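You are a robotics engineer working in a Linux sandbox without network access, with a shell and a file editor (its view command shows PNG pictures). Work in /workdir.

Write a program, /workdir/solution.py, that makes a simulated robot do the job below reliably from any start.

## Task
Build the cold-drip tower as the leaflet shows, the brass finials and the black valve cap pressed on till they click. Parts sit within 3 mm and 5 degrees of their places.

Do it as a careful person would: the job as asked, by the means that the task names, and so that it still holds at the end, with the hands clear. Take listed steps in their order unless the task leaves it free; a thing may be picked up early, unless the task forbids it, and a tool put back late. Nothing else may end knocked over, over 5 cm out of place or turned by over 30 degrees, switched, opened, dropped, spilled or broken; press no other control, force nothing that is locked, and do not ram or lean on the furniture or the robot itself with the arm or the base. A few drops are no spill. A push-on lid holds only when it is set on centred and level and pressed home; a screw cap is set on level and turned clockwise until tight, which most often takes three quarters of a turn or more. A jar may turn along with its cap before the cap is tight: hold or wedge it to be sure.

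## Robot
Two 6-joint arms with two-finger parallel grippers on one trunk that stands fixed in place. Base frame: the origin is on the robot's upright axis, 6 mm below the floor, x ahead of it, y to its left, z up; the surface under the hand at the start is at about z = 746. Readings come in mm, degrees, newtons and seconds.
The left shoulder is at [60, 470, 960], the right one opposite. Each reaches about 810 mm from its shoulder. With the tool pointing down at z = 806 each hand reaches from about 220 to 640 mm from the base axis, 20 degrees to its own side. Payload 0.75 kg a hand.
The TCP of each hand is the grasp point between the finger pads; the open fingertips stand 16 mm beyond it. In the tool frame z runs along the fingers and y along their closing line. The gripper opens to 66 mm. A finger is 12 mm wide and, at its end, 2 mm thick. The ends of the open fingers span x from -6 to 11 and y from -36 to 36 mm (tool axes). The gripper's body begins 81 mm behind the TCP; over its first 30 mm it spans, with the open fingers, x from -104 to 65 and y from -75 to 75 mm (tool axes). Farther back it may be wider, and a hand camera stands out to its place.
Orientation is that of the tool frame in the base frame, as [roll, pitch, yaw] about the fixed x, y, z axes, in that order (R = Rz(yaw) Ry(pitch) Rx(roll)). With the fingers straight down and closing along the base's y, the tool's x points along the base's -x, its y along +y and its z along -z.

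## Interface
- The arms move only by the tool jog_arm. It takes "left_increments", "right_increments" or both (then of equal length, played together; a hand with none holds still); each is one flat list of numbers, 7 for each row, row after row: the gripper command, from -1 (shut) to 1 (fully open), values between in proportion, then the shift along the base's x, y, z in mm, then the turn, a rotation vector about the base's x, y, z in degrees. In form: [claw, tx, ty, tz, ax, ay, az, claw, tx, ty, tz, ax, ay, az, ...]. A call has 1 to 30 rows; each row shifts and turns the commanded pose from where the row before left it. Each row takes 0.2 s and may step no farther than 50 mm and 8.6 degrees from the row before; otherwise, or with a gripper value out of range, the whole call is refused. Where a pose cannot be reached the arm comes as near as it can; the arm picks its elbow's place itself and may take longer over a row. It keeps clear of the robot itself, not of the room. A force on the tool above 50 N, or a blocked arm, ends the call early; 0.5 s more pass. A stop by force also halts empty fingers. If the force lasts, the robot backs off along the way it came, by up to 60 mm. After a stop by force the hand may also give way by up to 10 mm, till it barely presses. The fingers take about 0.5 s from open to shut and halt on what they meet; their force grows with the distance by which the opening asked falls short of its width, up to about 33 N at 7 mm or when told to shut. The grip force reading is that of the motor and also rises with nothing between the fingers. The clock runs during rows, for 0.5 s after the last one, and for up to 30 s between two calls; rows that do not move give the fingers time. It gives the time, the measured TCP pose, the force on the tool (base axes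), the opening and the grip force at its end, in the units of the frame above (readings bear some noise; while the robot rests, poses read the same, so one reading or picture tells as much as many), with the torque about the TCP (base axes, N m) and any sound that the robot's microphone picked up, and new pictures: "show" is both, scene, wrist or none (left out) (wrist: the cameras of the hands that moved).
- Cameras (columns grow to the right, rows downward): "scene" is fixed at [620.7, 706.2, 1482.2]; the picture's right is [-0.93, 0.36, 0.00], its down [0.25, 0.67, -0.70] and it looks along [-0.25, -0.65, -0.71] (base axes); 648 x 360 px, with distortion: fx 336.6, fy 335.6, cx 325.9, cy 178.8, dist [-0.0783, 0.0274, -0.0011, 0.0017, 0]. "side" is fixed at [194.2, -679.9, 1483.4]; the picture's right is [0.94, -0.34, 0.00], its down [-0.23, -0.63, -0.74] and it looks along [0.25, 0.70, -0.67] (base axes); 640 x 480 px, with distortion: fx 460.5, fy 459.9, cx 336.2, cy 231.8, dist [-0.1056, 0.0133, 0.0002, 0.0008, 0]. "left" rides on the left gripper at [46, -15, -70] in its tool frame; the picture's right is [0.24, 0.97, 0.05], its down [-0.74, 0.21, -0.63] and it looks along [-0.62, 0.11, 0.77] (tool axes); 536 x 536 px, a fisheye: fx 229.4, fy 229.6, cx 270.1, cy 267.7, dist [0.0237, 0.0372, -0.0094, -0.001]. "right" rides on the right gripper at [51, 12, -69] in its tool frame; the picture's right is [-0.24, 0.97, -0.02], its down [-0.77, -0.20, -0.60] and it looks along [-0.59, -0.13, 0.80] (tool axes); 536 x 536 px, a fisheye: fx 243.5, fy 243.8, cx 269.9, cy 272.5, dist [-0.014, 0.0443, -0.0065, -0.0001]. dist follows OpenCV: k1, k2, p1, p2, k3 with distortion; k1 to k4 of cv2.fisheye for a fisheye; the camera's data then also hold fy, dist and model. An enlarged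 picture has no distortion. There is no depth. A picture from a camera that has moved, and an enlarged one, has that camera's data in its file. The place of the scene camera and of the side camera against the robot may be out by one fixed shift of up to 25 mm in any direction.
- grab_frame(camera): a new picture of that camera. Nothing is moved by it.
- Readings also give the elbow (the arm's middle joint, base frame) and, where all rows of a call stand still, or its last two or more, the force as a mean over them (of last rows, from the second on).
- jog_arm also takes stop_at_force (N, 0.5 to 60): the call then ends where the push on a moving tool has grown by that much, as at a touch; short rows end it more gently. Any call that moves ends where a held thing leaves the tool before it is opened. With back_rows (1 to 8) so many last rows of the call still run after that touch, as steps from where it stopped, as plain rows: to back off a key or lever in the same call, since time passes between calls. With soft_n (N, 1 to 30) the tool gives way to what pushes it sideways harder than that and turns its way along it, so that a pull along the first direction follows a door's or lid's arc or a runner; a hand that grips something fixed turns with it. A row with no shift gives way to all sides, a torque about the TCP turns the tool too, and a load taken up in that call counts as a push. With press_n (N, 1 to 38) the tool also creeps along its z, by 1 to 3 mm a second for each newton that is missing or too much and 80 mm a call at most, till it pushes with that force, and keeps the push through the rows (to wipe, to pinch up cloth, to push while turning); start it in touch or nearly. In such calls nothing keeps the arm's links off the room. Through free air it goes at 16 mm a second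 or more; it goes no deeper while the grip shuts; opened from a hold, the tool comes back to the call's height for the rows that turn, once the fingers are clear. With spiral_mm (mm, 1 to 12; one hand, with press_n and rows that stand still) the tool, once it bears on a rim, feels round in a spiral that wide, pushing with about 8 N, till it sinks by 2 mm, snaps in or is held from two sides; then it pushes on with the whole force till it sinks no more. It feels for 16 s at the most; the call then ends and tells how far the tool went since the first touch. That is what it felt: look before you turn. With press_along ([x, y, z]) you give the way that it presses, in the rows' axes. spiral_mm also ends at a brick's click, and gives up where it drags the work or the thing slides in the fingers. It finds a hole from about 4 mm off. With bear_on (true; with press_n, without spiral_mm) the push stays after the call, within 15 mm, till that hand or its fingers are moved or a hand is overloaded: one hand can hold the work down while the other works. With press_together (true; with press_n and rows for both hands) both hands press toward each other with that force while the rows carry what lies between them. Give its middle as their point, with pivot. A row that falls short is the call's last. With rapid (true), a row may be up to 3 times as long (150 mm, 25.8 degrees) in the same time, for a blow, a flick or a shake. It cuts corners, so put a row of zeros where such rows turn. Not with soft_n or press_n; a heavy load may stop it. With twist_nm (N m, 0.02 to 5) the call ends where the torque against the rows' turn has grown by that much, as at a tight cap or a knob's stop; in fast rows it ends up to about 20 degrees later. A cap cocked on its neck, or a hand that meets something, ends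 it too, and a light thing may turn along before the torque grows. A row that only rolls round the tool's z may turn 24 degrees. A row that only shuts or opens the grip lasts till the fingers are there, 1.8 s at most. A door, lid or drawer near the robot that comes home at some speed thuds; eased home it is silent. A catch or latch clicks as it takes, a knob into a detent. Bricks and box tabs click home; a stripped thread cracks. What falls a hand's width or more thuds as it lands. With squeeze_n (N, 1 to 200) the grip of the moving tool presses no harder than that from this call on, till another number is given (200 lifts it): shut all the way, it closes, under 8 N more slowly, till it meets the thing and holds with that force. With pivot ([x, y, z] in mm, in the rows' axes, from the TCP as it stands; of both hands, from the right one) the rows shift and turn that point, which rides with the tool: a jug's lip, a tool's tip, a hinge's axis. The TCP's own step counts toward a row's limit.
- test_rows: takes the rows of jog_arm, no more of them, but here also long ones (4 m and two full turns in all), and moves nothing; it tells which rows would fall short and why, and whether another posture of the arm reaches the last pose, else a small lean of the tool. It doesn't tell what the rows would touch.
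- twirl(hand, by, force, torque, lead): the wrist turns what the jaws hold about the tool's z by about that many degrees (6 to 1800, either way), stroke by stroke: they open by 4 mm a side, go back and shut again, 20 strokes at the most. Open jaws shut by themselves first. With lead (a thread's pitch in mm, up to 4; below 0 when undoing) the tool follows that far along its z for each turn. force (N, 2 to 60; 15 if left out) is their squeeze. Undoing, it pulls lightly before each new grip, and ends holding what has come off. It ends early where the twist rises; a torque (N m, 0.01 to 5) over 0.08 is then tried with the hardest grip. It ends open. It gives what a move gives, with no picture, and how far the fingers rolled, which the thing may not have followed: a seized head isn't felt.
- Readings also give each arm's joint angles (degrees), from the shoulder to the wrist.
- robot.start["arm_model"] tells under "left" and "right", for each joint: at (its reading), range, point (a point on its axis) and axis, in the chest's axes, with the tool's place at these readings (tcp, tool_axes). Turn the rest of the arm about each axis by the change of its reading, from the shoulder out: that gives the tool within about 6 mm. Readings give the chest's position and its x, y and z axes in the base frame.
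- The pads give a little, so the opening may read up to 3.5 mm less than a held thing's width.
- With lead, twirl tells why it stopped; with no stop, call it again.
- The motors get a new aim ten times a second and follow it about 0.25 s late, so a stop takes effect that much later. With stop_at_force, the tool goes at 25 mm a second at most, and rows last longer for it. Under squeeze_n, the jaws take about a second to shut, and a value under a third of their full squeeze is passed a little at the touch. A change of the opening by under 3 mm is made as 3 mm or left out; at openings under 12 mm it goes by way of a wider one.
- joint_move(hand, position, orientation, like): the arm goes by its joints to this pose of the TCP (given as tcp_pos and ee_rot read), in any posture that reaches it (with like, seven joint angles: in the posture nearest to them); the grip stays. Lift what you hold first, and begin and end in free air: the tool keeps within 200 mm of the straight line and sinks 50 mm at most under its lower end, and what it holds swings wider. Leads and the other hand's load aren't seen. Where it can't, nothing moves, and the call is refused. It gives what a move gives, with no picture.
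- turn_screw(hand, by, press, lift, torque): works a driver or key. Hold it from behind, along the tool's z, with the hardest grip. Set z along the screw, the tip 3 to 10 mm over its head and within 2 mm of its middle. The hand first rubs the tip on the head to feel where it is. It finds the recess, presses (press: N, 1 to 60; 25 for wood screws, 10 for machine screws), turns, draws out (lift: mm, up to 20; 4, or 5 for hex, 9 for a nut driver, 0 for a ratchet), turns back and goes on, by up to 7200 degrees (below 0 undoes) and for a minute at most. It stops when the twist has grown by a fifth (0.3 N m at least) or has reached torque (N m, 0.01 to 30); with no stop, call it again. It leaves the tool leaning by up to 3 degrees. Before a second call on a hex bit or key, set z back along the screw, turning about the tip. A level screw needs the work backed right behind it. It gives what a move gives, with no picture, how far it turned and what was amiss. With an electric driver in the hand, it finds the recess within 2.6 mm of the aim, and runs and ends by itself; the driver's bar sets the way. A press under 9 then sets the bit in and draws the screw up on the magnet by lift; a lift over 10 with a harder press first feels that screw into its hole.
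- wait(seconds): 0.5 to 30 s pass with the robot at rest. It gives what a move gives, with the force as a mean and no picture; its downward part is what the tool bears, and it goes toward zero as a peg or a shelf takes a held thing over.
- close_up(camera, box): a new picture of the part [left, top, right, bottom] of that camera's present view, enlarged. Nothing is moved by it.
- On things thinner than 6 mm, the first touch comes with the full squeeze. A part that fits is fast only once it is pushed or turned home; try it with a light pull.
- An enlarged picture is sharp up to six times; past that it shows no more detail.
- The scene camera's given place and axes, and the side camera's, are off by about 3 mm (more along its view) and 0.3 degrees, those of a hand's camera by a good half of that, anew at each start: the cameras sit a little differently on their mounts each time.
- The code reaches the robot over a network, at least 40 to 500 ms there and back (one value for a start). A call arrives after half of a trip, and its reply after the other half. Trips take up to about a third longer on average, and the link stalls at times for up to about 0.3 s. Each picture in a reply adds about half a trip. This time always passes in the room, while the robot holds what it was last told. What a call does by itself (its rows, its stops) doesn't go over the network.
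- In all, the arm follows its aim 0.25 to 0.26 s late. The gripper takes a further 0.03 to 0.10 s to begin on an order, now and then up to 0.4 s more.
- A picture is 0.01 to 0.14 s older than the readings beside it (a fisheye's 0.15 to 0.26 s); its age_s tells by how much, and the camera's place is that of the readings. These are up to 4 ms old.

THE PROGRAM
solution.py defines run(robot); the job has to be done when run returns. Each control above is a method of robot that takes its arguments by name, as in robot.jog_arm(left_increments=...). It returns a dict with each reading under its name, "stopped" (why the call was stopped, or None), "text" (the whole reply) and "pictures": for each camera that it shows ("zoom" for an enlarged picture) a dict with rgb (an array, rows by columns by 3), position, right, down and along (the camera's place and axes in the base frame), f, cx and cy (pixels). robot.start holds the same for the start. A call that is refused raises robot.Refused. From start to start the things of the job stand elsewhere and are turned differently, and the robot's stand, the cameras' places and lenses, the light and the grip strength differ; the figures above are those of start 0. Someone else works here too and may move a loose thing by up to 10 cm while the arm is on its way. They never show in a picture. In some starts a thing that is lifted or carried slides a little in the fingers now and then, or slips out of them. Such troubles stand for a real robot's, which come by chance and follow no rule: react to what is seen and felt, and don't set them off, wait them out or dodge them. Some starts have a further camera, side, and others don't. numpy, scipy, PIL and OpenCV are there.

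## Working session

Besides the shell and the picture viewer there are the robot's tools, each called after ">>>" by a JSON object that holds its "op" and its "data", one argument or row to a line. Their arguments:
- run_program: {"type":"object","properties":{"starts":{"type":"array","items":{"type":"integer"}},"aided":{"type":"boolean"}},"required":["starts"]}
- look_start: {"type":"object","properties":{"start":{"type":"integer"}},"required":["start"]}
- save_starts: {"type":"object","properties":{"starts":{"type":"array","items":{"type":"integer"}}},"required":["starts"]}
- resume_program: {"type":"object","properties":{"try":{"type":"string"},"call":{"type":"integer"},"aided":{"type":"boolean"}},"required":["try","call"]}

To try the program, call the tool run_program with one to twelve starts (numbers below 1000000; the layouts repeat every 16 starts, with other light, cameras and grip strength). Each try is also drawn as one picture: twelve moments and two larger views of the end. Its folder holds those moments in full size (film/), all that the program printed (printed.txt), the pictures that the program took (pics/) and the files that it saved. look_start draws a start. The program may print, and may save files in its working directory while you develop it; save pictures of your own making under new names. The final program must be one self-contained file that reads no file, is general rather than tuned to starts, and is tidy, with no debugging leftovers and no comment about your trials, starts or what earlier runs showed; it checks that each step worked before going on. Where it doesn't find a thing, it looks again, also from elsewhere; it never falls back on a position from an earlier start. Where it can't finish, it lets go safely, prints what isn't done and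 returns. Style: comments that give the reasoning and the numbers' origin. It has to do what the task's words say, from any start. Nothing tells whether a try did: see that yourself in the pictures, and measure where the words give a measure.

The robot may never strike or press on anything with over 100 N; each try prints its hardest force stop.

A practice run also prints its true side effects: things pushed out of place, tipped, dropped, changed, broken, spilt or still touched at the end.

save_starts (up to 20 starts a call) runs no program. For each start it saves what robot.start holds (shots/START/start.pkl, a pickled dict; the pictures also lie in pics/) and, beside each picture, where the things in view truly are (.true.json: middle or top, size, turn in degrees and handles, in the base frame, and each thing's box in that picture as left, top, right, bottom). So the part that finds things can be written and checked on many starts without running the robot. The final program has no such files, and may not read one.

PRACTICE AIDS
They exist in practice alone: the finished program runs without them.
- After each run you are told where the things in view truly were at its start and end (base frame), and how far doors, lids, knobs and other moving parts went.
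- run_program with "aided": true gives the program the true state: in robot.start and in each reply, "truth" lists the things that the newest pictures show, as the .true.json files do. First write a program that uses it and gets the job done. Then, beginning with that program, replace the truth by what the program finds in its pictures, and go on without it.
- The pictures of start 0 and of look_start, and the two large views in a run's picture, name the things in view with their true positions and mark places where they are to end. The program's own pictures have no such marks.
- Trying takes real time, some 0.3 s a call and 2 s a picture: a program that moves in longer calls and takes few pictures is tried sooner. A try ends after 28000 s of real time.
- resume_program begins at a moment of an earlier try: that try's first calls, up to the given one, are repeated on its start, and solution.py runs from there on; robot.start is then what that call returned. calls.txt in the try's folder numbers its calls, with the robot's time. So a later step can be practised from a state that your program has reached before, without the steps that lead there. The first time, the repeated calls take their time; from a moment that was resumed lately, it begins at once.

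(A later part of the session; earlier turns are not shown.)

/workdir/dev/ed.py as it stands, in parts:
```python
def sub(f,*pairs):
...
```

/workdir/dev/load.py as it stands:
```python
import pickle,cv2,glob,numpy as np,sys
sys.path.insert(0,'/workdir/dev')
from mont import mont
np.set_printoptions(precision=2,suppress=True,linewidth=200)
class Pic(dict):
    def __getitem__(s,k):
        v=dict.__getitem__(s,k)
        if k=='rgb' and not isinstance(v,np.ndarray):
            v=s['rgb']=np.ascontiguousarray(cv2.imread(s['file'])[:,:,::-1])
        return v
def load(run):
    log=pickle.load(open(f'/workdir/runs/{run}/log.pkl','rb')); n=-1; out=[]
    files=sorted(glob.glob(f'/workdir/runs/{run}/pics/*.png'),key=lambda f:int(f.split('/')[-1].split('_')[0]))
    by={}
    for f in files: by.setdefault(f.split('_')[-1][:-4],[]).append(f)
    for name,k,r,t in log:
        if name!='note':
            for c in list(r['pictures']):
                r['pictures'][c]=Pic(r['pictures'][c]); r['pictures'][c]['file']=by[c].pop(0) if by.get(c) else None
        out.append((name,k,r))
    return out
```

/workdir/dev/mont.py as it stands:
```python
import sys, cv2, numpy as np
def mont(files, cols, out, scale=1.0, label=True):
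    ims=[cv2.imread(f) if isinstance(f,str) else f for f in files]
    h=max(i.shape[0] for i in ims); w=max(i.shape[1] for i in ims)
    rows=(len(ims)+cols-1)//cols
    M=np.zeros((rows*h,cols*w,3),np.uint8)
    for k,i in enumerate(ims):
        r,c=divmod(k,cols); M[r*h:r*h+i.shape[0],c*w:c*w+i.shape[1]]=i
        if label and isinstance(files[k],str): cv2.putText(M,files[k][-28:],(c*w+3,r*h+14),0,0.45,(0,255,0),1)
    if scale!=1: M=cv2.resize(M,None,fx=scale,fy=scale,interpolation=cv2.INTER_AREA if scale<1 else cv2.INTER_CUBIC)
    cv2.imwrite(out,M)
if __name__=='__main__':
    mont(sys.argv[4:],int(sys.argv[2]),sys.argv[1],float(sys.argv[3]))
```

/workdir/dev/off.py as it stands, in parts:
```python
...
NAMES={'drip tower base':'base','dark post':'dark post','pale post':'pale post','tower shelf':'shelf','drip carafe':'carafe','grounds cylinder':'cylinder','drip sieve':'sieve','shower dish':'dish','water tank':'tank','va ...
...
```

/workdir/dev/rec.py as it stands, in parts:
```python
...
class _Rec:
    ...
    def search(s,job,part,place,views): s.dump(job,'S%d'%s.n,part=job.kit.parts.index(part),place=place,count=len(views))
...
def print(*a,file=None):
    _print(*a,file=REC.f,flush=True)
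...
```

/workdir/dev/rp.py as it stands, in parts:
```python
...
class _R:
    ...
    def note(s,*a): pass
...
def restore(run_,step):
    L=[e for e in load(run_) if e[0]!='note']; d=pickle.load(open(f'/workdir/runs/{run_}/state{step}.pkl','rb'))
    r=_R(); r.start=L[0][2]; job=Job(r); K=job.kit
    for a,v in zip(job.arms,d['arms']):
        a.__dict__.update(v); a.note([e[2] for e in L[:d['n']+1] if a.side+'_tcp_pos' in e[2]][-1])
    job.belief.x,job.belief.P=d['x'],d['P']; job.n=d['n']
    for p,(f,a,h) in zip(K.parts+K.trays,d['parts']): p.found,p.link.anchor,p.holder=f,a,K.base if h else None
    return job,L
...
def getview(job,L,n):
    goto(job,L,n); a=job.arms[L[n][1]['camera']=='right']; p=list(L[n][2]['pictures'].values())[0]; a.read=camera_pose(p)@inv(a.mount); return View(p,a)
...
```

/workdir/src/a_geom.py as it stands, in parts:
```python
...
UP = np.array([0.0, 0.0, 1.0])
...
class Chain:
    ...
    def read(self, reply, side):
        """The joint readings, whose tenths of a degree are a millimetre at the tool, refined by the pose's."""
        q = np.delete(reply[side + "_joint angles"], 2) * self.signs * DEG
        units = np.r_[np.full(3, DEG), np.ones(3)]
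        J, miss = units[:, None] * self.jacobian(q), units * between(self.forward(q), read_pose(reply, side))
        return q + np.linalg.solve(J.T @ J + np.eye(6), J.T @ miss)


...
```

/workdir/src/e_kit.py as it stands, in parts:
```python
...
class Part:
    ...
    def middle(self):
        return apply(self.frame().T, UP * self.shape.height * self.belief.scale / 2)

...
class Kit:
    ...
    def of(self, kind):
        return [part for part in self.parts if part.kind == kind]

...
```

```bash
cd /workdir && sed -n 250,470p src/h_job.py
```

```text
        """Puts the part in the hand down on a tray."""
        planner = self.planner
        _, rest = planner.berth(arm, part, inv(part.link.T), planner.rests(arm, part), planner.room(arm, hands=False))
        if rest is None:
            rest = part.taken_from
        self.hover(arm, rest @ inv(part.link.T), 40)
        part.link.loosen(part.doubt(2.5, 2.5))
        self.look(arm, [part], self.around(part, 10))
        self.descend(arm, rest @ inv(part.link.T), (20, 8))
        arm.line(rest @ inv(part.link.T), 2, push=-2 * UP)
        print("  laid", part.frame().T[:3, 3], part.frame().T[:3, 2], (part.frame().T - rest)[:3, 3]) #DEV
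        part.pass_to(None, part.doubt(2, 2))
        self.let_go(arm, part)

    def take(self, part):
        """Picks the part up so that it can be put in; if no grasp suits that, it is first laid down better."""
        planner = self.planner
        for _ in range(4):
            planner.mark_out()
            cost, arm, grasp = planner.choose(part, lambda arm: planner.seats(part))
            relay = planner.choose(part, lambda arm: planner.rests(arm, part)) if cost > 25 else (np.inf,)
            print(part.kind, arm and arm.side, arm and "lean %.0f" % (np.arccos(-grasp[2, 2]) / DEG), "cost %.1f %.1f" % (cost, relay[0])) #DEV
            if cost < relay[0] + 15:
                return self.pick(arm, part, grasp)
            if relay[0] == np.inf:
                break
            _, arm, grasp = relay
            self.pick(arm, part, grasp)
            self.lay_down(arm, part)
        raise Trouble("no hand can take it and put it in")

    def let_go(self, arm, part):
        arm.held = None
        if arm.claw < 1:
            arm.grip(arm.opening + 9)
        for lift in np.array([1, 0.6, 0.3]) * (self.planner.lift_for(part) + 10):
            if self.planner.strain(arm, raised(arm.frame().T, lift), 0) < np.inf:
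                arm.line(raised(arm.frame().T, lift), 5)
                break
        arm.grip(66)

    def marks(self, part):
        """The parts of the tower by which this one's place is told: the topmost flat one, and its guides."""
        decks = [other for other in self.kit.parts[:self.kit.parts.index(part)] if other.kind in ("base", "shelf", "lid")]
        return decks[-1:] + [guide for guide in self.kit.guides(part) if guide is not decks[-1]]

    def sight(self, part, doubt):
        """Both cameras look at the part and its place, allowing that it or the tower has shifted by so much."""
        part.link.loosen(part.doubt(doubt, doubt))
        self.kit.base.link.loosen(spread((0.5, 0.5, 0), (0, 0, 0.25)) * doubt)
        for guide in self.kit.guides(part):
            guide.link.loosen(guide.doubt(0, WOBBLE.get(guide.kind, 0) * doubt / 3))
        seen = set()
        for arm in sorted(self.arms, key=lambda arm: arm.held is None):
            mouth = apply(self.kit.target(part), ring_points(part.shape.radius + 20, part.entry - 20, 20)[0])
            seen.update(self.look(arm, self.marks(part) + [part], np.vstack([self.around(part, 4 * doubt), mouth])))
        if part not in seen:
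            raise Trouble("it does not show at its place")
        if seen == {part} and part.holder in self.arms:
            raise Astray("the tower does not show")

    def place(self, arm, part):
        kit, planner = self.kit, self.planner
        part.guides, part.entry = part.stages[0]
        _, seat = planner.berth(arm, part, inv(part.link.T), planner.seats(part), planner.room(arm, hands=False))
        if seat is None:
            self.lay_down(arm, part)
            raise Trouble("it has turned in the fingers")
        berth, tool = inv(kit.target(part)) @ seat, seat @ inv(part.link.T)
        self.watch(arm, part, tool)
        self.hover(arm, tool, kit.headroom(part) + 30 - berth[2, 3])
        floors = [entry * self.belief.scale + 12 for _, entry in part.stages[1:]] + [berth[2, 3]]
        for (part.guides, part.entry), floor in zip(part.stages, floors):
            self.thread(arm, part, pose(rotation=berth[:3, :3]), floor)
        part.holder = kit.base
        for settled in [part] + [kit.parts[index] for index in part.stages[0][0] if kit.parts[index].kind in WOBBLE]:
            settled.link.become(Frame(pose(settled.place)), spread(0, 0))
        self.let_go(arm, part)

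    def thread(self, arm, part, turn, floor):
        """Brings the part onto its guides and down along them, to so much above its place."""
        entry = part.entry * self.belief.scale

        def tool(height):
            return raised(self.kit.target(part), height) @ turn @ inv(part.link.T)

        def miss():
            return (part.frame().T - self.kit.target(part))[:3, 3]

        def sinks(height):
            for push in (0, 2.5):
                arm.line(tool(height), 2, push=-push * UP)
                print("  down %.0f" % height, miss() - UP * height, arm.force) #DEV
                if miss()[2] < height + 2.5 + (entry - height) / 15:
                    return True
            return False

        for attempt in range(8):
            if attempt in (2, 4, 6):
                self.watch(arm, part, tool(0), 2 * attempt)
            self.sight(part, 2.5)
            print("  miss", miss() - UP * entry, "tilt", part.frame().T[:2, 2] / DEG) #DEV
            arm.line(tool(entry + 10), 4)
            self.sight(part, 1)
            for _ in range(4):
                arm.line(tool(entry + 6), 2)
                arm.line(tool(entry + 2.5), 2)
                print("  near", miss() - UP * entry) #DEV
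                if np.hypot(*miss()[:2]) < 1.0:
                    break
                arm.line(tool(entry + 10), 4)
            if all(sinks(height) for height in np.linspace(max(entry - 5.5, 0), floor, int((entry - floor) / 12) + 2)):
                break
            print("stuck", part.kind, miss() - UP * entry) #DEV
        else:
            raise Trouble("it does not go in")
        if floor < 1:
            arm.line(tool(0), 2, push=-2 * UP)
        print("  in", miss(), arm.force) #DEV

    def inspect(self, part, proud=0.0):
        """Sees whether the part sits at its place, or no more than so much proud of it."""
        wobble = WOBBLE.get(part.kind, 0)
        part.link.loosen(part.doubt((0, 0, 3), wobble))
        self.kit.base.link.loosen(spread((1.5, 1.5, 0), (0, 0, 1)))
        self.sight(part, 1)
        off = between(pose(part.place), part.link.T)
        print("  left at", off / spread(1, 1)) #DEV
        if np.hypot(*off[:2]) > 3.5 or off[2] > 2.5 + proud or np.hypot(*off[3:5]) > 4.5 * DEG:
            raise Trouble("it sits off its place")
        self.belief.assume(part.link.frame().J, -off, spread((0.4, 0.4, 0.7 + proud), 0.15 + wobble))   # the seats' play

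    def press(self, part):
        """Bears on the part with shut fingers, harder and harder, till it clicks."""
        arm, touch = self.planner.poke(part)
        self.watch(arm, part, part.frame().T @ touch)
        self.hover(arm, part.frame().T @ touch, 30)
        self.look(arm, [part], self.around(part, 12))
        arm.grip(0)
        self.descend(arm, part.frame().T @ touch, (15, 7, 2))
        for push in range(0, 80, 4):
            arm.line(raised(part.frame().T @ touch, -4), 2, push=-push * UP)
            slid = (arm.frame().T - part.frame().T @ touch)[:3, 3]
            print("  press", arm.side[0], push, slid, arm.force, arm.clicks) #DEV
            if arm.clicks or arm.force[2] > 38 or np.linalg.norm(slid) > 6:     # the stiffest fits take about 28 N
                break
        arm.line(raised(part.frame().T @ touch, -2), 2, push=0 * UP)
        self.let_go(arm, part)

    def clicked(self):
        return any(arm.clicks for arm in self.arms)

    def fit(self, part):
        if part.holder is None:
            self.take(part)
        self.place(part.holder, part)
        if part.kind not in PRESSED:
            return self.inspect(part)
        for _ in range(4):
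            if self.clicked():
                return part.link.become(Frame(pose(part.place)), spread(0, 0))
            self.inspect(part, part.entry / 2)
            self.press(part)
        self.undone.append("%s: it is on, but no click was heard" % part.kind)

    def recover(self, part, trouble):
        """After a mishap: frees the hands, unless one still has the part, and finds what is lost."""
        for arm in self.arms:
            if arm.held and self.holds(arm, part):
                part.link.loosen(part.doubt(6, 8))
                self.look(arm, [part], self.around(part, 20))
                with suppress(Trouble):
                    arm.line(raised(arm.frame().T, part.stages[0][1] + 10))
            elif arm.claw < 1 or self.planner.room(arm)(apply(arm.frame().T, finger_points(66))).min() < 15:
                if arm.held: print("lost at", part.frame().T[:3, 3] - UP * self.belief.table) #DEV
                if not arm.held:
                    self.planner.mishaps.append(arm.frame().T)
                self.let_go(arm, part)
        if isinstance(trouble, Astray):
            self.search(self.kit.base)
        if not any(arm.held for arm in self.arms):
            self.search(part)

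    def step(self, part):
        """Does one step of the leaflet, trying again after mishaps."""
        trouble = None
        for arm in self.arms:
            arm.clicks = 0
        for attempt in range(6):
            try:
                if trouble or not part.found:
                    self.recover(part, trouble)
                return self.draw_base(part, attempt < 3) if part is self.kit.base else self.fit(part)
            except Trouble as raised_now:
                trouble = raised_now
                print("TROUBLE", part.kind, trouble, REC.n) #DEV
                if not part.found or "no hand" in str(trouble): raise #DEV
        raise trouble

    def build(self):
        if self.kit.base.found: self.survey = self.draw_base = lambda *a: 0 #DEV
        self.survey()
        for part in self.kit.parts:
            if part.holder is self.kit.base: continue #DEV
            REC.mark(self, part) #DEV
            self.step(part)
        for arm in self.arms:
            self.park(arm)


def run(robot):
    job = Job(robot)
    job = REC.resume(job) #DEV
    job.build()
    print("DONE", job.undone) #DEV
```

```bash
cd /workdir && cat dev/rec.py dev/build.py dev/rp.py dev/ed.py dev/v.sh
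```

```text
# ---- dev recorder
import pickle as _pickle, time as _time, traceback as _tb, os as _os
np.set_printoptions(precision=1,suppress=True,linewidth=200)
_ARM=('aim','command','claw','ways','bias','mount')
class _Rec:
    def __init__(s,robot):
        s._r=robot; s.start=robot.start; s.Refused=robot.Refused; s.log=[('start',{},s._strip(robot.start),0)]; s.real=0; s.n=0; s.state=None; s.step=s.ref=0; s.t0=_time.time(); s.drop=None
        if RESUME:
            s.state=_pickle.loads(RESUME); s.now=robot.start; s.start=s.state['start']; s.n=s.state['done']
            for p in s.start['pictures'].values(): p['rgb']=np.zeros((536,536,3),np.uint8)
    def _strip(s,r):
        r=dict(r); r['pictures']={k:{a:(b if a!='rgb' else 0) for a,b in p.items()} for k,p in r.get('pictures',{}).items()}
        return r
    def note(s,tag,data): s.log.append(('note',tag,data,0))
    def look(s,job,view,shown,seen):
        im=np.clip(view.colour[:,:,::-1],0,255).astype(np.uint8); t=[]
        for part,m,T0 in shown:
            if m.count>=12:
                P,_=m.edges(m.T); s.note('match',(part.kind,m.T,P,m.quality,m.share,part.holder is view.arm))
                for p in view.lens.project(apply(m.T,P)): cv2.circle(im,tuple((p*16).astype(int).tolist()),14,(0,255,0) if part in seen else (0,0,255),-1,cv2.LINE_AA,4)
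            t.append('%s q%d s%d u%d d%.1f'%(part.kind[:4],100*m.quality,100*m.share,getattr(m,'surprise',0),np.linalg.norm((m.T-m.expected)[:3,3]))+('' if part in seen else '!')+'W'*hasattr(m,'wide'))
        cv2.imwrite('v%04d.jpg'%s.n,im,[cv2.IMWRITE_JPEG_QUALITY,85]); print('   #%d'%s.n,view.arm.side[0],', '.join(t),file=s.f)
    def search(s,job,part,place,views): s.dump(job,'S%d'%s.n,part=job.kit.parts.index(part),place=place,count=len(views))
    def mark(s,job,part):
        i=job.kit.parts.index(part); print('== step',i,'call',s.n); s.step=i; s.dump(job,i); s.job=job
        if i==0: s.rng=np.random.default_rng(int(abs(sum(s.start['left_tcp_pos']))*10)+SEED); s.first=s.rng.choice([1,1,5,5,9,12])
        s.drop=s.rng.uniform(60,330) if DROP and i and i>=s.first and s.rng.random()<DROP*(.5 if 'post' in part.kind or part.kind=='finial' else 1) else None
        if i>=STOP or _time.time()-s.t0>3000: raise SystemExit
    def dump(s,job,i,**k):
        K=job.kit; ps=K.parts+K.trays
        _pickle.dump(dict(**k,n=s.n,done=s.n-s.ref,start=s._strip(s.start),x=job.belief.x,P=job.belief.P,parts=[(p.found,p.link.anchor,p.holder is K.base) for p in ps],arms=[{k:getattr(a,k) for k in _ARM} for a in job.arms]),open('state%s.pkl'%i,'wb'))
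    def resume(s,job):
        d=s.state
        if d:
            K=job.kit
            for a,v in zip(job.arms,d['arms']):
                a.__dict__.update(v)
                a.note(s._r.wait(seconds=0.5)); s.n+=1
            job.belief.x,job.belief.P=d['x'],d['P']
            for p,(f,a,h) in zip(K.parts+K.trays,d['parts']): p.found,p.link.anchor,p.holder=f,a,K.base if h else None
        return job
    def __getattr__(s,n):
        f=getattr(s._r,n)
        def g(**k):
            a=[a for a in s.job.arms if a.held and a.side+'_increments' in k] if s.drop else []
            if a:
                key=a[0].side+'_increments'; R=np.reshape(k[key],(-1,7)); d=np.cumsum(np.linalg.norm(R[:,1:4],axis=1))
                if d[-1]>s.drop and np.linalg.norm(R[:,1:4],axis=1).max()>7:
                    j=min(np.argmax(d>s.drop),24); R=np.vstack([R[:j+3],np.zeros((3,7))]); R[j:,0]=min(1,(a[0].opening+8)/33-1); s.drop=None
                    g(**{key:R.ravel().tolist()}); r=g(**{key:[-1,0,0,0,0,0,0]*4}); a[0].note(r); print('DROPPED'); raise Trouble('dropped')
                s.drop=max(s.drop-d[-1],1)
            s.n+=1; t=0
            try: r=f(**k)
            except s.Refused as e: s.ref+=1; s.log.append((n,k,dict(pictures={},text=str(e)),0)); print('  refused',s.n,str(e)[:80]); raise
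            s.log.append((n,k,s._strip(r),t)); return r
        return g
_run=run; _print=print
def print(*a,file=None):
    _print(*a,file=REC.f,flush=True)
def run(robot):
    global REC
    REC=R=_Rec(robot); t=_time.time(); R.f=open('trace.txt','w')
    try: _run(R)
    except SystemExit: pass
    except Exception as e: print(_tb.format_exc()[-600:]); _print(repr(e)[:90])
    finally:
        _pickle.dump(R.log,open('log.pkl','wb')); _print('step',getattr(R,'step',0),'real %.0f'%(_time.time()-t)); R.f.close()
# build.py [stop [run step]]  |  build.py final
import sys,glob,pickle,base64,zlib
s=''.join(open(f).read() for f in sorted(glob.glob('/workdir/src/*.py'))); a=sys.argv[1:]
if a==['final']: s=''.join(l for l in s.splitlines(True) if not l.rstrip().endswith('#DEV'))
else:
    import os; s+='\nSTOP=%d\nRESUME=None\nDROP=%s\nSEED=%s\n'%(int(a[0] if a else 99),os.environ.get('DROP',0),os.environ.get('SEED',0))
    if len(a)>1:
        b=open(f'/workdir/runs/{a[1]}/state{a[2]}.pkl','rb').read(); print('resume at call',pickle.loads(b)['done'])
        s+='import base64,zlib\nRESUME=zlib.decompress(base64.b64decode(%r))\n'%base64.b64encode(zlib.compress(b))
    s+=open('/workdir/dev/rec.py').read()
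compile(s,'s','exec'); open('/workdir/solution.py','w').write(s)
# job,L = restore(run,step): job state (current src) at stateN.pkl; goto(job,L,n) notes replies up to call n; getview(job,L,n)
exec(open('/workdir/dev/off.py').read())
class _R:
    class Refused(Exception): pass
    def note(s,*a): pass
    look=mark=note
REC=_R()
def restore(run_,step):
    L=[e for e in load(run_) if e[0]!='note']; d=pickle.load(open(f'/workdir/runs/{run_}/state{step}.pkl','rb'))
    r=_R(); r.start=L[0][2]; job=Job(r); K=job.kit
    for a,v in zip(job.arms,d['arms']):
        a.__dict__.update(v); a.note([e[2] for e in L[:d['n']+1] if a.side+'_tcp_pos' in e[2]][-1])
    job.belief.x,job.belief.P=d['x'],d['P']; job.n=d['n']
    for p,(f,a,h) in zip(K.parts+K.trays,d['parts']): p.found,p.link.anchor,p.holder=f,a,K.base if h else None
    return job,L
def goto(job,L,n):
    for e in L[job.n+1:n+1]:
        for a in job.arms:
            if a.side+'_increments' in e[1] or e[1].get('hand')==a.side and 'time' in e[2]: a.note(e[2])
    job.n=n
def getview(job,L,n):
    goto(job,L,n); a=job.arms[L[n][1]['camera']=='right']; p=list(L[n][2]['pictures'].values())[0]; a.read=camera_pose(p)@inv(a.mount); return View(p,a)
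def truth_at(L,n,s):
    return [true_pose(t,s) for t in L[n][2].get('truth',[]) if t['name'] in NAMES]
def sub(f,*pairs):
    f='/workdir/'+f; s=open(f).read()
    for a,b in zip(pairs[::2],pairs[1::2]):
        if isinstance(a,tuple):
            assert s.count(a[0])==1,(f,a,s.count(a[0])); i=s.index(a[0]); j=s.index(a[1],i+1) if a[1] else len(s); s=s[:i]+b+s[j:]
        else:
            assert s.count(a)==1,(f,a,s.count(a)); s=s.replace(a,b)
    open(f,'w').write(s)
# v.sh RUN cols scale n1 n2 ... -> out/m.png
r=$1; c=$2; s=$3; shift 3; f=""; for n in "$@"; do f="$f /workdir/runs/$r/v$(printf %04d $n).jpg"; done; python3 /workdir/dev/mont.py /workdir/out/m.png $c $s $f
```

```bash
cd /workdir && for s in 1 4 5 6 7 8 9 10 11 14; do echo "== $s"; grep -E "TROUBLE|DROPPED|lost at|found|laid|DONE|missing|cost" runs/021_start$s/trace.txt | grep -vE "cost [0-9.]+ inf" | cut -c1-110 | tail -22; done
```

```text
== 1
missing [] scale 0.946
DROPPED
TROUBLE cylinder dropped 242
lost at [ 416.8 -161.6  188.7]
TROUBLE cylinder it is nowhere to be seen 279
== 4
missing [] scale 1.030
  refused 60 it found no way there; nothing moved
  refused 64 it found no way there; nothing moved
TROUBLE dish it is not where it was 338
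  found [ 381.8 -244.7  758.5] [-0. -0.  1.]
DROPPED
TROUBLE dish dropped 372
lost at [ 384.3 -246.2  219.7]
  found [ 386.9 -232.4  758.7] [-0. -0.  1.]
DROPPED
TROUBLE shelf dropped 522
lost at [ 409.6 -361.9  310.6]
  found [ 423.3 -359.5  770.2] [-0.  0.  1.]
TROUBLE finial no free way 614
  found [432.  116.9 757.5] [-0.1  0.1  1. ]
DROPPED
TROUBLE stem dropped 760
lost at [620.8 156.2 223.6]
  found [630.  294.3 761.6] [ 0.1 -1.  -0.1]
stem None None cost inf inf
TROUBLE stem no hand can take it and put it in 782
== 5
TROUBLE dish it is not where it was 426
  found [ 388.9 -239.6  765.4] [-0. -0.  1.]
DROPPED
TROUBLE pale post dropped 522
lost at [476.7 291.2 175.8]
  found [478.2 289.6 764. ] [-0. -0.  1.]
TROUBLE finial no free way 641
  found [373.8  92.1 764.4] [-0. -0.  1.]
DROPPED
TROUBLE finial dropped 763
lost at [455.4 123.3 295.7]
  found [465.6 125.9 764.9] [-0.1  0.   1. ]
DROPPED
TROUBLE tank dropped 855
lost at [ 558.4 -282.6  200. ]
  found [ 560.9 -333.3  803.2] [ 0. -1.  0.]
DROPPED
TROUBLE stem dropped 927
lost at [402.8  -8.8 320. ]
  found [ 342.3 -142.5  752.6] [1. 0. 0.]
stem None None cost inf inf
TROUBLE stem no hand can take it and put it in 960
== 6
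missing [] scale 1.048
TROUBLE base stopped in row 9 (right hand): the held thing left the tool; the commanded pose is now the measur
  found [453.7 -31.6 737.1] [-0. -0.  1.]
DROPPED
TROUBLE sieve dropped 311
lost at [547.2  93.2 223. ]
  found [581.1 132.  752.8] [-0. -0.  1.]
DROPPED
TROUBLE dish dropped 378
lost at [ 359.  -154.4  202.2]
  found [ 372.3 -105.1  756.4] [ 0.  0. -1.]
dish None None cost inf inf
TROUBLE dish no hand can take it and put it in 398
== 7
missing [] scale 0.965
DROPPED
TROUBLE pale post dropped 420
lost at [496.7 314.5 178.4]
  found [497.3 316.3 745.8] [-0. -0.  1.]
DROPPED
TROUBLE finial dropped 576
lost at [420.6 142.6  97.3]
  found [421.5 143.3 745.3] [-0.  0.  1.]
DROPPED
TROUBLE tank dropped 704
lost at [ 605.2 -310.4  292.9]
  found [ 592.4 -307.   781.1] [-1.  -0.1  0. ]
DONE []
== 8
missing [] scale 0.979
DROPPED
TROUBLE carafe dropped 79
lost at [442.7   3.  143.3]
  found [454.7  29.3 780.1] [-0.  -1.  -0.3]
TROUBLE carafe it is not where it was 163
  found [453.2  27.4 780.9] [-0.  -1.  -0.3]
TROUBLE carafe it is not where it was 168
  found [451.4  26.8 781.9] [-0.  -1.  -0.3]
TROUBLE carafe it is not where it was 173
  found [450.8  27.3 782.3] [-0.  -1.  -0.3]
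TROUBLE carafe it is not where it was 177
  found [449.7  25.8 782.7] [-0.  -1.  -0.3]
TROUBLE carafe it is not where it was 181
== 9
missing [] scale 0.980
TROUBLE base stopped in row 10 (left hand): the held thing left the tool; the commanded pose is now the measur
  found [516.6 119.1 735.6] [-0.  0.  1.]
DROPPED
TROUBLE carafe dropped 134
lost at [583.4 -30.8 137.1]
  found [742.4 136.  788.2] [-0.7 -0.6 -0.2]
carafe None None cost inf inf
TROUBLE carafe no hand can take it and put it in 162
== 10
  found [472.5 322.9 763.4] [-0. -0.  1.]
TROUBLE cylinder stopped in row 12 (right hand): the held thing left the tool; the commanded pose is now the m
lost at [ 495.3 -156.2   56.7]
  found [ 489.  -144.1  751. ] [-0. -0.  1.]
DROPPED
TROUBLE pale post dropped 411
lost at [570.8 128.4 190.5]
  found [586.3 181.7 751.6] [-0. -0.  1.]
DROPPED
TROUBLE pale post dropped 478
lost at [600.4 420.4 145.7]
  found [603.7 419.7 752. ] [-0. -0.  1.]
DROPPED
TROUBLE finial dropped 653
lost at [433.3  96.2 283.5]
  found [457.2 137.7 751.6] [-0.  0.  1.]
DROPPED
TROUBLE stem dropped 822
lost at [635.5 229.3 168.8]
  found [608.6 221.1 749.1] [-0.9 -0.4  0. ]
stem None None cost inf inf
TROUBLE stem no hand can take it and put it in 844
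== 11
missing [] scale 1.014
DROPPED
TROUBLE carafe dropped 77
lost at [452.5  18.4  53.4]
  found [444.2 189.4 802.8] [-1.  -0.  -0.2]
TROUBLE carafe the fingers did not get it 139
  found [444.2 212.9 805.1] [-1.  -0.  -0.2]
TROUBLE carafe it is not where it was 146
  found [445.4 220.9 802.3] [-1.  -0.  -0.2]
TROUBLE carafe it is not where it was 150
  found [444.5 223.5 802.5] [-1.  -0.  -0.2]
TROUBLE carafe it is not where it was 155
  found [444.4 224.  801.5] [-1.  -0.  -0.2]
TROUBLE carafe it is not where it was 160
== 14
TROUBLE dark post dropped 114
lost at [592.8 343.8 202.5]
  found [606.9 312.7 761.7] [-1.   0.3  0. ]
DROPPED
TROUBLE dark post dropped 187
lost at [489.4 153.9 166.4]
  found [593.4 398.3 749.5] [-0. -0.  1.]
TROUBLE dark post it is not where it was 238
  found [464.  361.8 761.5] [-0.8  0.6  0.1]
TROUBLE dark post something is in the hand's way 262
  found [463.7 363.7 762.2] [-0.8  0.6  0. ]
dark post None None cost inf 18.2
TROUBLE dark post something is in the hand's way 273
  found [467.9 355.2 764.4] [-0.8  0.6  0. ]
TROUBLE dark post the tower does not show 303
  refused 345 it found no way there; nothing moved
  refused 349 it found no way there; nothing moved
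  refused 350 it found no way there; nothing moved
  refused 354 it found no way there; nothing moved
TROUBLE dark post it is nowhere to be seen 358
  laid [400.9 273.3 769.7] [ 0.9 -0.5  0. ] [4.9 1.8 7.3]
TROUBLE dark post it has turned in the fingers 372
```

```bash
cd /workdir && cat dev/slips.py; grep -E -A1 "left the tool" runs/0*/trace.txt | cut -c1-150; cat dev/off.py
```

```text
import pickle,sys,re,glob,os
import numpy as np
for d in sorted(glob.glob('/workdir/runs/*')):
    if os.path.basename(d)<sys.argv[1] or not os.path.exists(d+'/log.pkl'): continue
    L=[e for e in pickle.load(open(d+'/log.pkl','rb')) if e[0]!='note']
    tr=open(d+'/trace.txt').read() if os.path.exists(d+'/trace.txt') else ''
    out=[]
    for n,e in enumerate(L):
        if 'left the tool' in str(e[2].get('stopped')):
            side='left' if 'left hand' in e[2]['stopped'] else 'right'
            p=[x[2] for x in L[:n] if 'time' in x[2] and side+'_tcp_pos' in x[2]][-1]
            out.append('#%d %s w%.0f %s->%s %.1fs'%(n,e[0][:4],p[side+'_grip_width'],np.round(p[side+'_tcp_pos']),np.round(e[2][side+'_tcp_pos']),e[2]['time']-p['time']))
    print(os.path.basename(d),'carries',tr.count('  opening'),'|',' ; '.join(out))
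runs/012_start3/trace.txt:<run_path>.Trouble: stopped in row 8 (left hand): the held thing left the tool; the commanded pose is now the measured one
runs/012_start3/trace.txt-
--
runs/013_start28/trace.txt:dark post stopped (left hand): the held thing left the tool; the commanded pose is now the measured one
runs/013_start28/trace.txt-pale post
--
runs/016_start2/trace.txt:The base slipped: stopped in row 29 (left hand): the held thing left the tool; the commanded pose is now the measured one
runs/016_start2/trace.txt-   #54 l base q86 s88 u27 d43.0W
--
runs/016_start4/trace.txt:The base slipped: stopped in row 5 (right hand): the held thing left the tool; the commanded pose is now the measured one
runs/016_start4/trace.txt-   #55 r base q77 s100 u25 d38.7
--
runs/017_start10/trace.txt:The base slipped: stopped in row 5 (left hand): the held thing left the tool; the commanded pose is now the measured one
runs/017_start10/trace.txt-   #59 l base q80 s96 u5 d14.8
--
runs/020_start0/trace.txt:TROUBLE dark post stopped (left hand): the held thing left the tool; the commanded pose is now the measured one 197
runs/020_start0/trace.txt-lost at [482.4  77.8 162.9]
--
runs/020_start0/trace.txt:TROUBLE pale post stopped (left hand): the held thing left the tool; the commanded pose is now the measured one 433
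runs/020_start0/trace.txt-lost at [465.1 134.5 175.8]
--
runs/020_start10/trace.txt:TROUBLE base stopped in row 4 (left hand): the held thing left the tool; the commanded pose is now the measured one 51
runs/020_start10/trace.txt-  offers []
--
runs/021_start10/trace.txt:TROUBLE cylinder stopped in row 12 (right hand): the held thing left the tool; the commanded pose is now the measured one 2
runs/021_start10/trace.txt-lost at [ 495.3 -156.2   56.7]
--
runs/021_start6/trace.txt:TROUBLE base stopped in row 9 (right hand): the held thing left the tool; the commanded pose is now the measured one 50
runs/021_start6/trace.txt-   #55 r base q8 s98 u0 d2.1
--
runs/021_start9/trace.txt:TROUBLE base stopped in row 10 (left hand): the held thing left the tool; the commanded pose is now the measured one 50
runs/021_start9/trace.txt-   #55 l base q11 s100 u2 d3.7
import os; os.environ["OMP_NUM_THREADS"]=os.environ["OPENBLAS_NUM_THREADS"]="1"
# offline helpers
import sys,time; sys.path.insert(0,'/workdir/dev')
from load import *
import glob as _g
for _f in sorted(_g.glob('/workdir/src/*.py')): exec(compile(open(_f).read(),_f,'exec'))
cv2.setNumThreads(1)
SC=[.928,.949,1.07,1.012,1.035,1.016,1.051,.963,.981,.98,1.072,1.013,1.0,.926,1.021,.937]
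NAMES={'drip tower base':'base','dark post':'dark post','pale post':'pale post','tower shelf':'shelf','drip carafe':'carafe','grounds cylinder':'cylinder','drip sieve':'sieve','shower dish':'dish','water tank':'tank','valve stem':'stem','tank lid':'lid'}
def true_pose(t,s):
    k=NAMES[t['name']]; p=np.r_[t['centre'][:2],t['centre'][2]-SHAPES[k].height*s/2]; a=(t['yaw']+90)*DEG
    if k in('base','shelf'): return k,pose(p-heading(a)*16.5*s,rot([0,0,a]))
    return k,pose(p)
def truths(L,s):
    out={}
    for n,k,r in L:
        if n!='note':
            for t in r.get('truth',[]):
                if t['name'] in NAMES: out[(t['name'],tuple(np.round(np.array(t['centre'][:2])/1)))]=true_pose(t,s)
    return list(out.values())
class FakeArm:
    def __init__(s,belief,start,side):
        s.side=side; s.chain=Chain(start,side); s.mount=inv(read_pose(start,side))@camera_pose(start['pictures'][side]); s.calibration=Calibration(belief,s.chain,s.mount); s.note(start); s.held=None
    def note(s,r):
        if s.side+'_tcp_pos' in r: s.q=s.chain.read(r,s.side); s.opening=r[s.side+'_grip_width']; s.read=read_pose(r,s.side)
    def frame(s): return s.calibration.tool(s.q,s.read)
def overlay(view,matches,im=None,z=1,col=(0,255,0)):
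    if im is None: im=cv2.resize(np.clip(view.colour[:,:,::-1],0,255).astype(np.uint8),None,fx=z,fy=z,interpolation=cv2.INTER_CUBIC)
    for m in matches:
        P,_=m.edges(m.T)
        for p in (view.lens.project(apply(m.T,P))+.5)*z-.5: cv2.circle(im,tuple((p*16).astype(int).tolist()),12,col,-1,cv2.LINE_AA,4)
    return im
```

```bash
cd /workdir; sed -n '/DROPPED/,$p' runs/021_start8/trace.txt | head -60 | cut -c1-130; echo; sed -n '/DROPPED/,$p' runs/021_start11/trace.txt | head -40 | cut -c1-130; ls runs/021_start8 | grep -v '^v'; ls runs/021_start8/film
```

```text
DROPPED
TROUBLE carafe dropped 79
lost at [442.7   3.  143.3]
   #98 r cara q11 s98 u0 d1.3
   offer 0.72 [ 370.9 -101.1  794.8] [ 0.   0.9 -0.4]
   #100 l cara q20 s91 u13 d11.1
   offer 0.66 [603.9  36.7 779.1] [ 0.7  0.6 -0.4]
   #102 l cara q18 s100 u3 d6.0
   offer 0.66 [626.6  34.  779.1] [ 0.7  0.7 -0.4]
   #104 l cara q21 s100 u3 d5.6
   offer 0.63 [527.   97.2 779.1] [-0.9  0.3 -0.4]
   #106 l cara q16 s100 u6 d6.3
   offer 0.62 [485.2 138.9 779.1] [-0.1 -0.9 -0.4]
   #108 r cara q16 s83 u12 d5.2
   offer 0.61 [328.4 -98.3 794.8] [-0.2  0.9 -0.4]
   #124 r cara q17 s72 u18 d13.1
   offer 0.87 [307.9 -97.1 794.8] [ 0.   0.9 -0.4]
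   #126 r cara q19 s100 u5 d5.5
   offer 0.83 [352.  -79.6 794.8] [-0.9  0.1 -0.4]
   #128 r cara q14 s98 u8 d8.6
   offer 0.80 [353.  -57.6 794.8] [-0.9  0.1 -0.4]
   #130 r cara q11 s100 u1 d2.4
   offer 0.72 [ 384.3 -101.2  794.8] [-0.   0.9 -0.4]
   #132 l cara q13 s100 u10 d4.7
   offer 0.70 [468.4 277.2 794.8] [ 0.  -0.9 -0.4]
   #134 r cara q16 s69 u1 d4.3
   offer 0.69 [311.5 -52.5 822.6] [ 0.  0. -1.]
   #150 r cara q12 s100 u0 d0.9
   offer 0.77 [ 218.8 -120.   779.1] [ 0.9 -0.  -0.4]
   #152 r cara q29 s98 u9 d5.6
   offer 0.66 [440.8  27.1 779.1] [-0.1 -0.9 -0.4]
   #154 r cara q11 s100 u0 d2.6
   offer 0.60 [ 492.9 -109.1  794.8] [ 0.   0.9 -0.4]
   #156 r cara q10 s100 u1 d2.8
   offer 0.59 [ 377.6 -104.   794.8] [ 0.1  0.9 -0.4]
   #158 r cara q7 s100 u0 d0.9
   offer 0.59 [ 450.9 -397.1  779.1] [ 0.   0.9 -0.4]
   #160 r cara q53 s100 u3 d5.2
   offer 0.57 [458.8  27.1 779.1] [-0.1 -0.9 -0.4]
  found [454.7  29.3 780.1] [-0.  -1.  -0.3]
carafe right lean 85 cost 5.8 inf
   #163 r cara q12 s100 u2 d3.0!
TROUBLE carafe it is not where it was 163
   #165 r cara q53 s91 u0 d2.7
   offer 1.00 [454.7  29.3 780.1] [-0.  -1.  -0.3]
  found [453.2  27.4 780.9] [-0.  -1.  -0.3]
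carafe right lean 85 cost 6.2 inf
   #168 r cara q12 s100 u2 d3.3!
TROUBLE carafe it is not where it was 168
   #171 r cara q52 s88 u0 d2.3
   offer 1.00 [453.2  27.4 780.9] [-0.  -1.  -0.3]
  found [451.4  26.8 781.9] [-0.  -1.  -0.3]
carafe right lean 85 cost 5.6 inf
   #173 r cara q12 s100 u1 d2.7!
TROUBLE carafe it is not where it was 173
   #175 r cara q53 s100 u0 d0.9
   offer 1.00 [451.4  26.8 781.9] [-0.  -1.  -0.3]
  found [450.8  27.3 782.3] [-0.  -1.  -0.3]
carafe right lean 85 cost 5.3 inf
   #177 r cara q11 s100 u0 d0.7!

DROPPED
TROUBLE carafe dropped 77
lost at [452.5  18.4  53.4]
   #96 l cara q9 s100 u5 d7.0
   offer 0.81 [254.8 180.5 786.5] [ 0.9 -0.1 -0.4]
   #98 l cara q23 s100 u17 d8.4
   offer 0.72 [438.1 185.6 802.7] [-0.9 -0.1 -0.4]
   #100 r cara q20 s88 u11 d5.7
   offer 0.70 [ 376.9 -139.3  802.7] [ 0.   0.9 -0.4]
   #101 l cara q18 s94 u15 d9.1
   offer 0.69 [395.4 217.4 802.7] [ 0.  -0.9 -0.4]
   #103 r cara q11 s98 u4 d5.8
   offer 0.65 [ 433.2 -137.9  802.7] [-0.1  0.9 -0.4]
   #105 l cara q10 s100 u0 d0.5
   offer 0.64 [251.6 142.5 786.5] [ 0.9  0.  -0.4]
   #121 l cara q10 s100 u4 d4.8
   offer 0.76 [255.2 171.9 786.5] [ 0.9 -0.2 -0.4]
   #123 l cara q16 s95 u19 d12.1
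   offer 0.75 [393.5 218.  802.7] [ 0.1 -0.9 -0.4]
   #125 r cara q14 s100 u13 d7.3
   offer 0.70 [ 433.8 -140.2  802.7] [-0.1  0.9 -0.4]
   #127 r cara q13 s97 u9 d3.2
   offer 0.66 [ 390.2 -134.9  802.7] [-0.1  0.9 -0.4]
   #128 l cara q28 s100 u15 d6.5
   offer 0.63 [439.1 185.6 802.7] [-0.9 -0.1 -0.4]
   #130 r cara q7 s100 u0 d0.4
   offer 0.59 [ 568.9 -157.3  802.7] [ 0.   0.9 -0.4]
  found [444.2 189.4 802.8] [-1.  -0.  -0.2]
carafe left lean 49 cost 3.0 inf
   #132 l cara q46 s97 u15 d7.0
   #135 l cara q56 s100 u8 d10.2W
  at grasp [-0.  -0.4  0.1]
  opening 0.0 of 47.0
TROUBLE carafe the fingers did not get it 139
   #144 l cara q45 s100 u9 d9.4
   offer 1.00 [442.7 203.9 806.1] [-1.  -0.  -0.1]
  found [444.2 212.9 805.1] [-1.  -0.  -0.2]
carafe left lean 49 cost 3.1 inf
   #146 l cara q11 s98 u6 d6.0!
TROUBLE carafe it is not where it was 146
calls.txt
film
film.png
log.pkl
pics
printed.txt
solution.py
state0.pkl
state1.pkl
stateS122.pkl
stateS148.pkl
stateS96.pkl
trace.txt
00_0s.png
01_17s.png
02_37s.png
03_85s.png
04_102s.png
05_119s.png
06_143s.png
07_162s.png
08_207s.png
09_265s.png
10_318s.png
11_363s.png
```

```bash
cd /workdir && python3 dev/mont.py out/m.png 3 0.8 runs/021_start8/v0160.jpg runs/021_start8/v0163.jpg runs/021_start8/v0165.jpg runs/021_start11/v0132.jpg runs/021_start11/v0135.jpg runs/021_start11/v0146.jpg
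```

```text
(no output)
```

View /workdir/out/m.png

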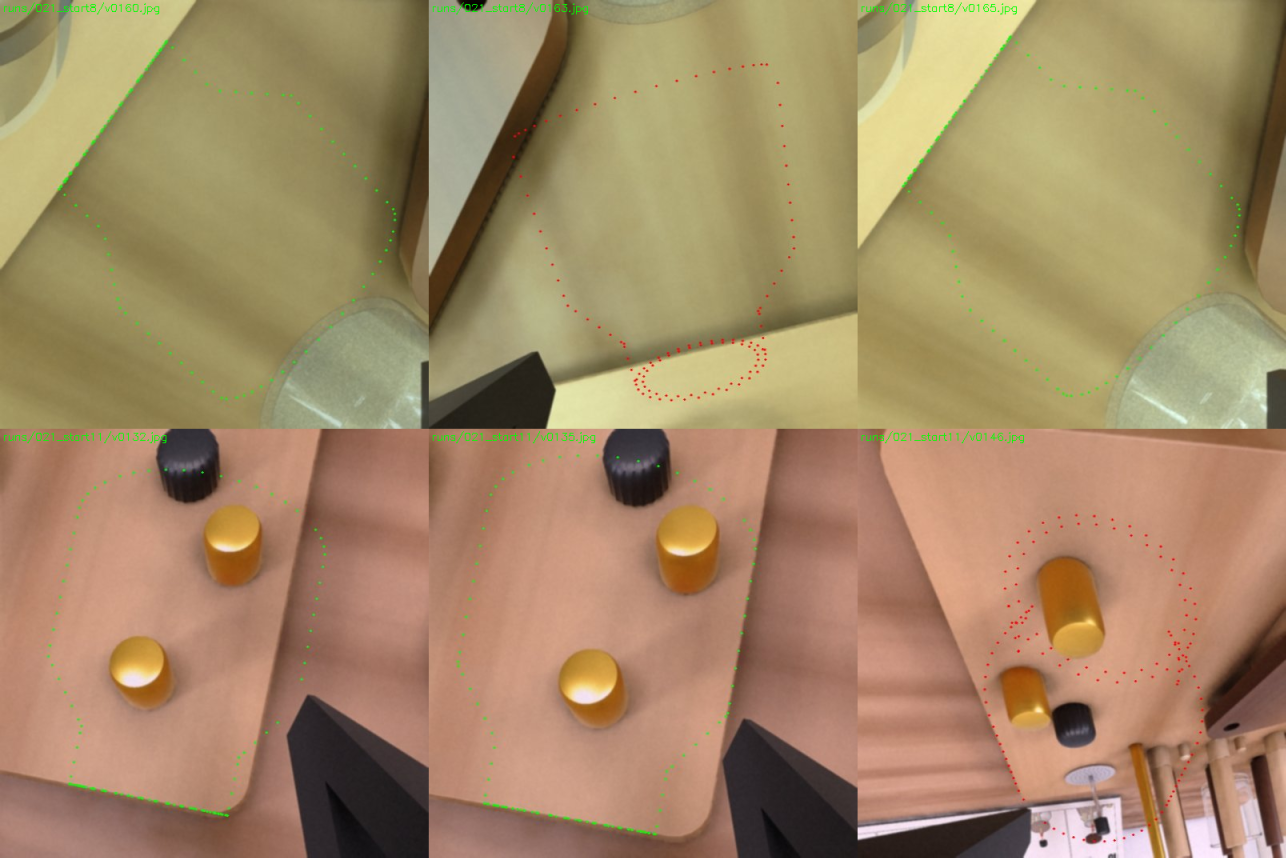

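```bash
cd /workdir && cat dev/load.py; cat > dev/t50.py <<'E'
# offline test of the search: t50.py [pattern] ; prints candidates vs truth
exec(open('/workdir/dev/rp.py').read())
import re
np.set_printoptions(precision=1,suppress=True,linewidth=200)
def case(f):
    run_,st=f.split('/')[-2],re.search(r'state(S\d+)',f).group(1)
    job,L=restore(run_,st); d=pickle.load(open(f,'rb')); part=job.kit.parts[d['part']]
    ns=[n for n in range(d['n']+1) if L[n][0]=='grab_frame']
    x,P=job.belief.x.copy(),job.belief.P.copy(); job.n=0
    old=[getview(job,L,n) for n in ns[:16]]; views=[getview(job,L,n) for n in ns[len(ns)-d['count']:]]
    job.belief.x,job.belief.P=x,P
    tr={tuple(np.round(t['centre'])):t for n in ns[len(ns)-d['count']:] for t in L[n][2].get('truth',[]) if NAMES.get(t['name'])==part.kind}
    tr=[t for t in tr.values() if all(np.linalg.norm(p.middle()-t['centre'])>(22 if part.kind=='shelf' else 12) for p in job.kit.of(part.kind) if p.found)]
    return job,L,d,part,old,views,tr
if __name__=='__main__':
  for f in sorted(_g.glob('/workdir/runs/%s.pkl'%sys.argv[1])):
    job,L,d,part,old,views,tr=case(f)
    print(f[14:-4],part.kind,len(views),'at',d['place'][:2].round(),[(np.round(np.array(t['centre'])-UP*job.belief.table),t.get('tilt')) for t in tr])
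E
python3 dev/t50.py '021*/stateS*'
```

```text
import pickle,cv2,glob,numpy as np,sys
sys.path.insert(0,'/workdir/dev')
from mont import mont
np.set_printoptions(precision=2,suppress=True,linewidth=200)
class Pic(dict):
    def __getitem__(s,k):
        v=dict.__getitem__(s,k)
        if k=='rgb' and not isinstance(v,np.ndarray):
            v=s['rgb']=np.ascontiguousarray(cv2.imread(s['file'])[:,:,::-1])
        return v
def load(run):
    log=pickle.load(open(f'/workdir/runs/{run}/log.pkl','rb')); n=-1; out=[]
    files=sorted(glob.glob(f'/workdir/runs/{run}/pics/*.png'),key=lambda f:int(f.split('/')[-1].split('_')[0]))
    by={}
    for f in files: by.setdefault(f.split('_')[-1][:-4],[]).append(f)
    for name,k,r,t in log:
        if name!='note':
            for c in list(r['pictures']):
                r['pictures'][c]=Pic(r['pictures'][c]); r['pictures'][c]['file']=by[c].pop(0) if by.get(c) else None
        out.append((name,k,r))
    return out
021_start1/stateS252 cylinder 3 at [ 441. -310.] [(array([633., -10.,  28.]), 95)]
021_start1/stateS258 cylinder 3 at [ 413. -339.] [(array([633., -10.,  28.]), 95)]
021_start1/stateS272 cylinder 6 at [390. -11.] [(array([633., -10.,  28.]), 95)]
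021_start1/stateS279 cylinder 3 at [496. 215.] [(array([633., -10.,  28.]), 95)]
021_start10/stateS227 shelf 3 at [481. 314.] [(array([488., 327.,  39.]), 0)]Traceback (most recent call last):
  File "/workdir/dev/t50.py", line 17, in <module>
    job,L,d,part,old,views,tr=case(f)
                              ~~~~^^^
  File "/workdir/dev/t50.py", line 10, in case
    old=[getview(job,L,n) for n in ns[:16]]; views=[getview(job,L,n) for n in ns[len(ns)-d['count']:]]
                                                    ~~~~~~~^^^^^^^^^
  File "<string>", line 22, in getview
  File "<string>", line 19, in goto
  File "/workdir/src/f_arm.py", line 39, in note
    raise Trouble(reply["stopped"])
Trouble: stopped in row 12 (right hand): the held thing left the tool; the commanded pose is now the measured one
```

```bash
cd /workdir && python3 - <<'E'
import sys; sys.path.insert(0,'dev')
from ed import sub
sub('dev/rp.py',"'time' in e[2]: a.note(e[2])","'time' in e[2]: a.note(dict(e[2],stopped=None))","a.note([e[2] for e in L[:d['n']+1] if a.side+'_tcp_pos' in e[2]][-1])","a.note(dict([e[2] for e in L[:d['n']+1] if a.side+'_tcp_pos' in e[2]][-1],stopped=None))")
E
python3 dev/t50.py '021*/stateS*' | sed 's/array//g' | cut -c1-150 | tail -n +5
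```

```text
021_start10/stateS227 shelf 3 at [481. 314.] [(([488., 327.,  39.]), 0)]
021_start10/stateS288 cylinder 6 at [ 499. -154.] [(([ 484., -151.,   57.]), 0)]
021_start10/stateS421 pale post 3 at [643. 249.] [(([587., 172.,  82.]), 0)]
021_start10/stateS489 pale post 3 at [604. 420.] [(([608., 411.,  81.]), 0)]
021_start10/stateS63 base 6 at [500.  -1.] [(([448., -18.,  15.]), 0)]
021_start10/stateS676 finial 6 at [424. 112.] []
021_start10/stateS832 stem 3 at [673. 223.] [(([551., 186.,  24.]), 90)]
021_start11/stateS119 carafe 6 at [454.  17.] [(([480.,  -9.,  67.]), 0)]
021_start11/stateS94 carafe 6 at [452.  18.] [(([480.,  -9.,  67.]), 0)]
021_start14/stateS125 dark post 3 at [594. 344.] [(([612., 381.,  74.]), 0), (([550., 317.,  27.]), 90), (([592., 270.,  74.]), 0)]
021_start14/stateS197 dark post 3 at [556. 204.] [(([612., 381.,  74.]), 0), (([459., -31.,  79.]), 0), (([470., 214.,  27.]), 90)]
021_start14/stateS248 dark post 3 at [600. 400.] [(([406.,  73.,  79.]), 0), (([459., -31.,  79.]), 0), (([470., 214.,  27.]), 90)]
021_start14/stateS317 base 3 at [402.  17.] [(([448.,  12.,  14.]), 0)]
021_start14/stateS327 base 3 at [402.  17.] [(([448.,  12.,  14.]), 0)]
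021_start14/stateS335 base 3 at [ 424. -256.] [(([448.,  12.,  14.]), 0)]
021_start14/stateS358 base 3 at [467. 307.] [(([448.,  12.,  14.]), 0)]
021_start4/stateS355 dish 6 at [ 377. -171.] [(([ 380., -247.,   27.]), 0)]
021_start4/stateS382 dish 3 at [ 384. -247.] [(([ 385., -235.,   27.]), 0)]
021_start4/stateS532 shelf 3 at [ 409. -360.] [(([ 412., -348.,   35.]), 0)]
021_start4/stateS770 stem 3 at [653. 122.] [(([633., 234.,  23.]), 90)]
021_start5/stateS353 sieve 3 at [591. 157.] [(([572., 165.,  47.]), 0)]
021_start5/stateS421 dish 6 at [ 372. -151.] [(([ 355., -159.,   27.]), 0)]
021_start5/stateS442 dish 6 at [ 357. -157.] [(([ 386., -242.,   27.]), 0)]
021_start5/stateS532 pale post 3 at [477. 292.] [(([477., 287.,  77.]), 0)]
021_start5/stateS784 finial 6 at [455. 124.] []
021_start5/stateS85 carafe 3 at [ 569. -175.] [(([ 533., -157.,   58.]), 0)]
021_start5/stateS865 tank 3 at [ 581. -274.] [(([ 557., -379.,   55.]), 90)]
021_start5/stateS947 stem 6 at [398.  -2.] [(([407., -10., 289.]), 31)]
021_start6/stateS328 sieve 6 at [553.  85.] [(([583., 121.,  49.]), 0)]
021_start6/stateS395 dish 6 at [ 362. -152.] []
021_start6/stateS69 base 6 at [406.  -1.] [(([471., -48.,  15.]), 0)]
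021_start7/stateS430 pale post 3 at [510. 310.] [(([493., 320.,  72.]), 0)]
021_start7/stateS596 finial 6 at [421. 142.] []
021_start7/stateS714 tank 3 at [ 605. -310.] [(([ 551., -308.,   52.]), 90)]
021_start8/stateS122 carafe 6 at [353.  72.] [(([470., 110.,  36.]), 90)]
021_start8/stateS148 carafe 6 at [ 433. -183.] [(([470., 110.,  36.]), 90)]
021_start8/stateS96 carafe 6 at [438.  -3.] [(([470., 110.,  36.]), 90)]
021_start9/stateS151 carafe 6 at [593. -22.] [(([556., -81., 122.]), 0)]
021_start9/stateS69 base 6 at [488.  85.] [(([528., 129.,  13.]), 0)]
```

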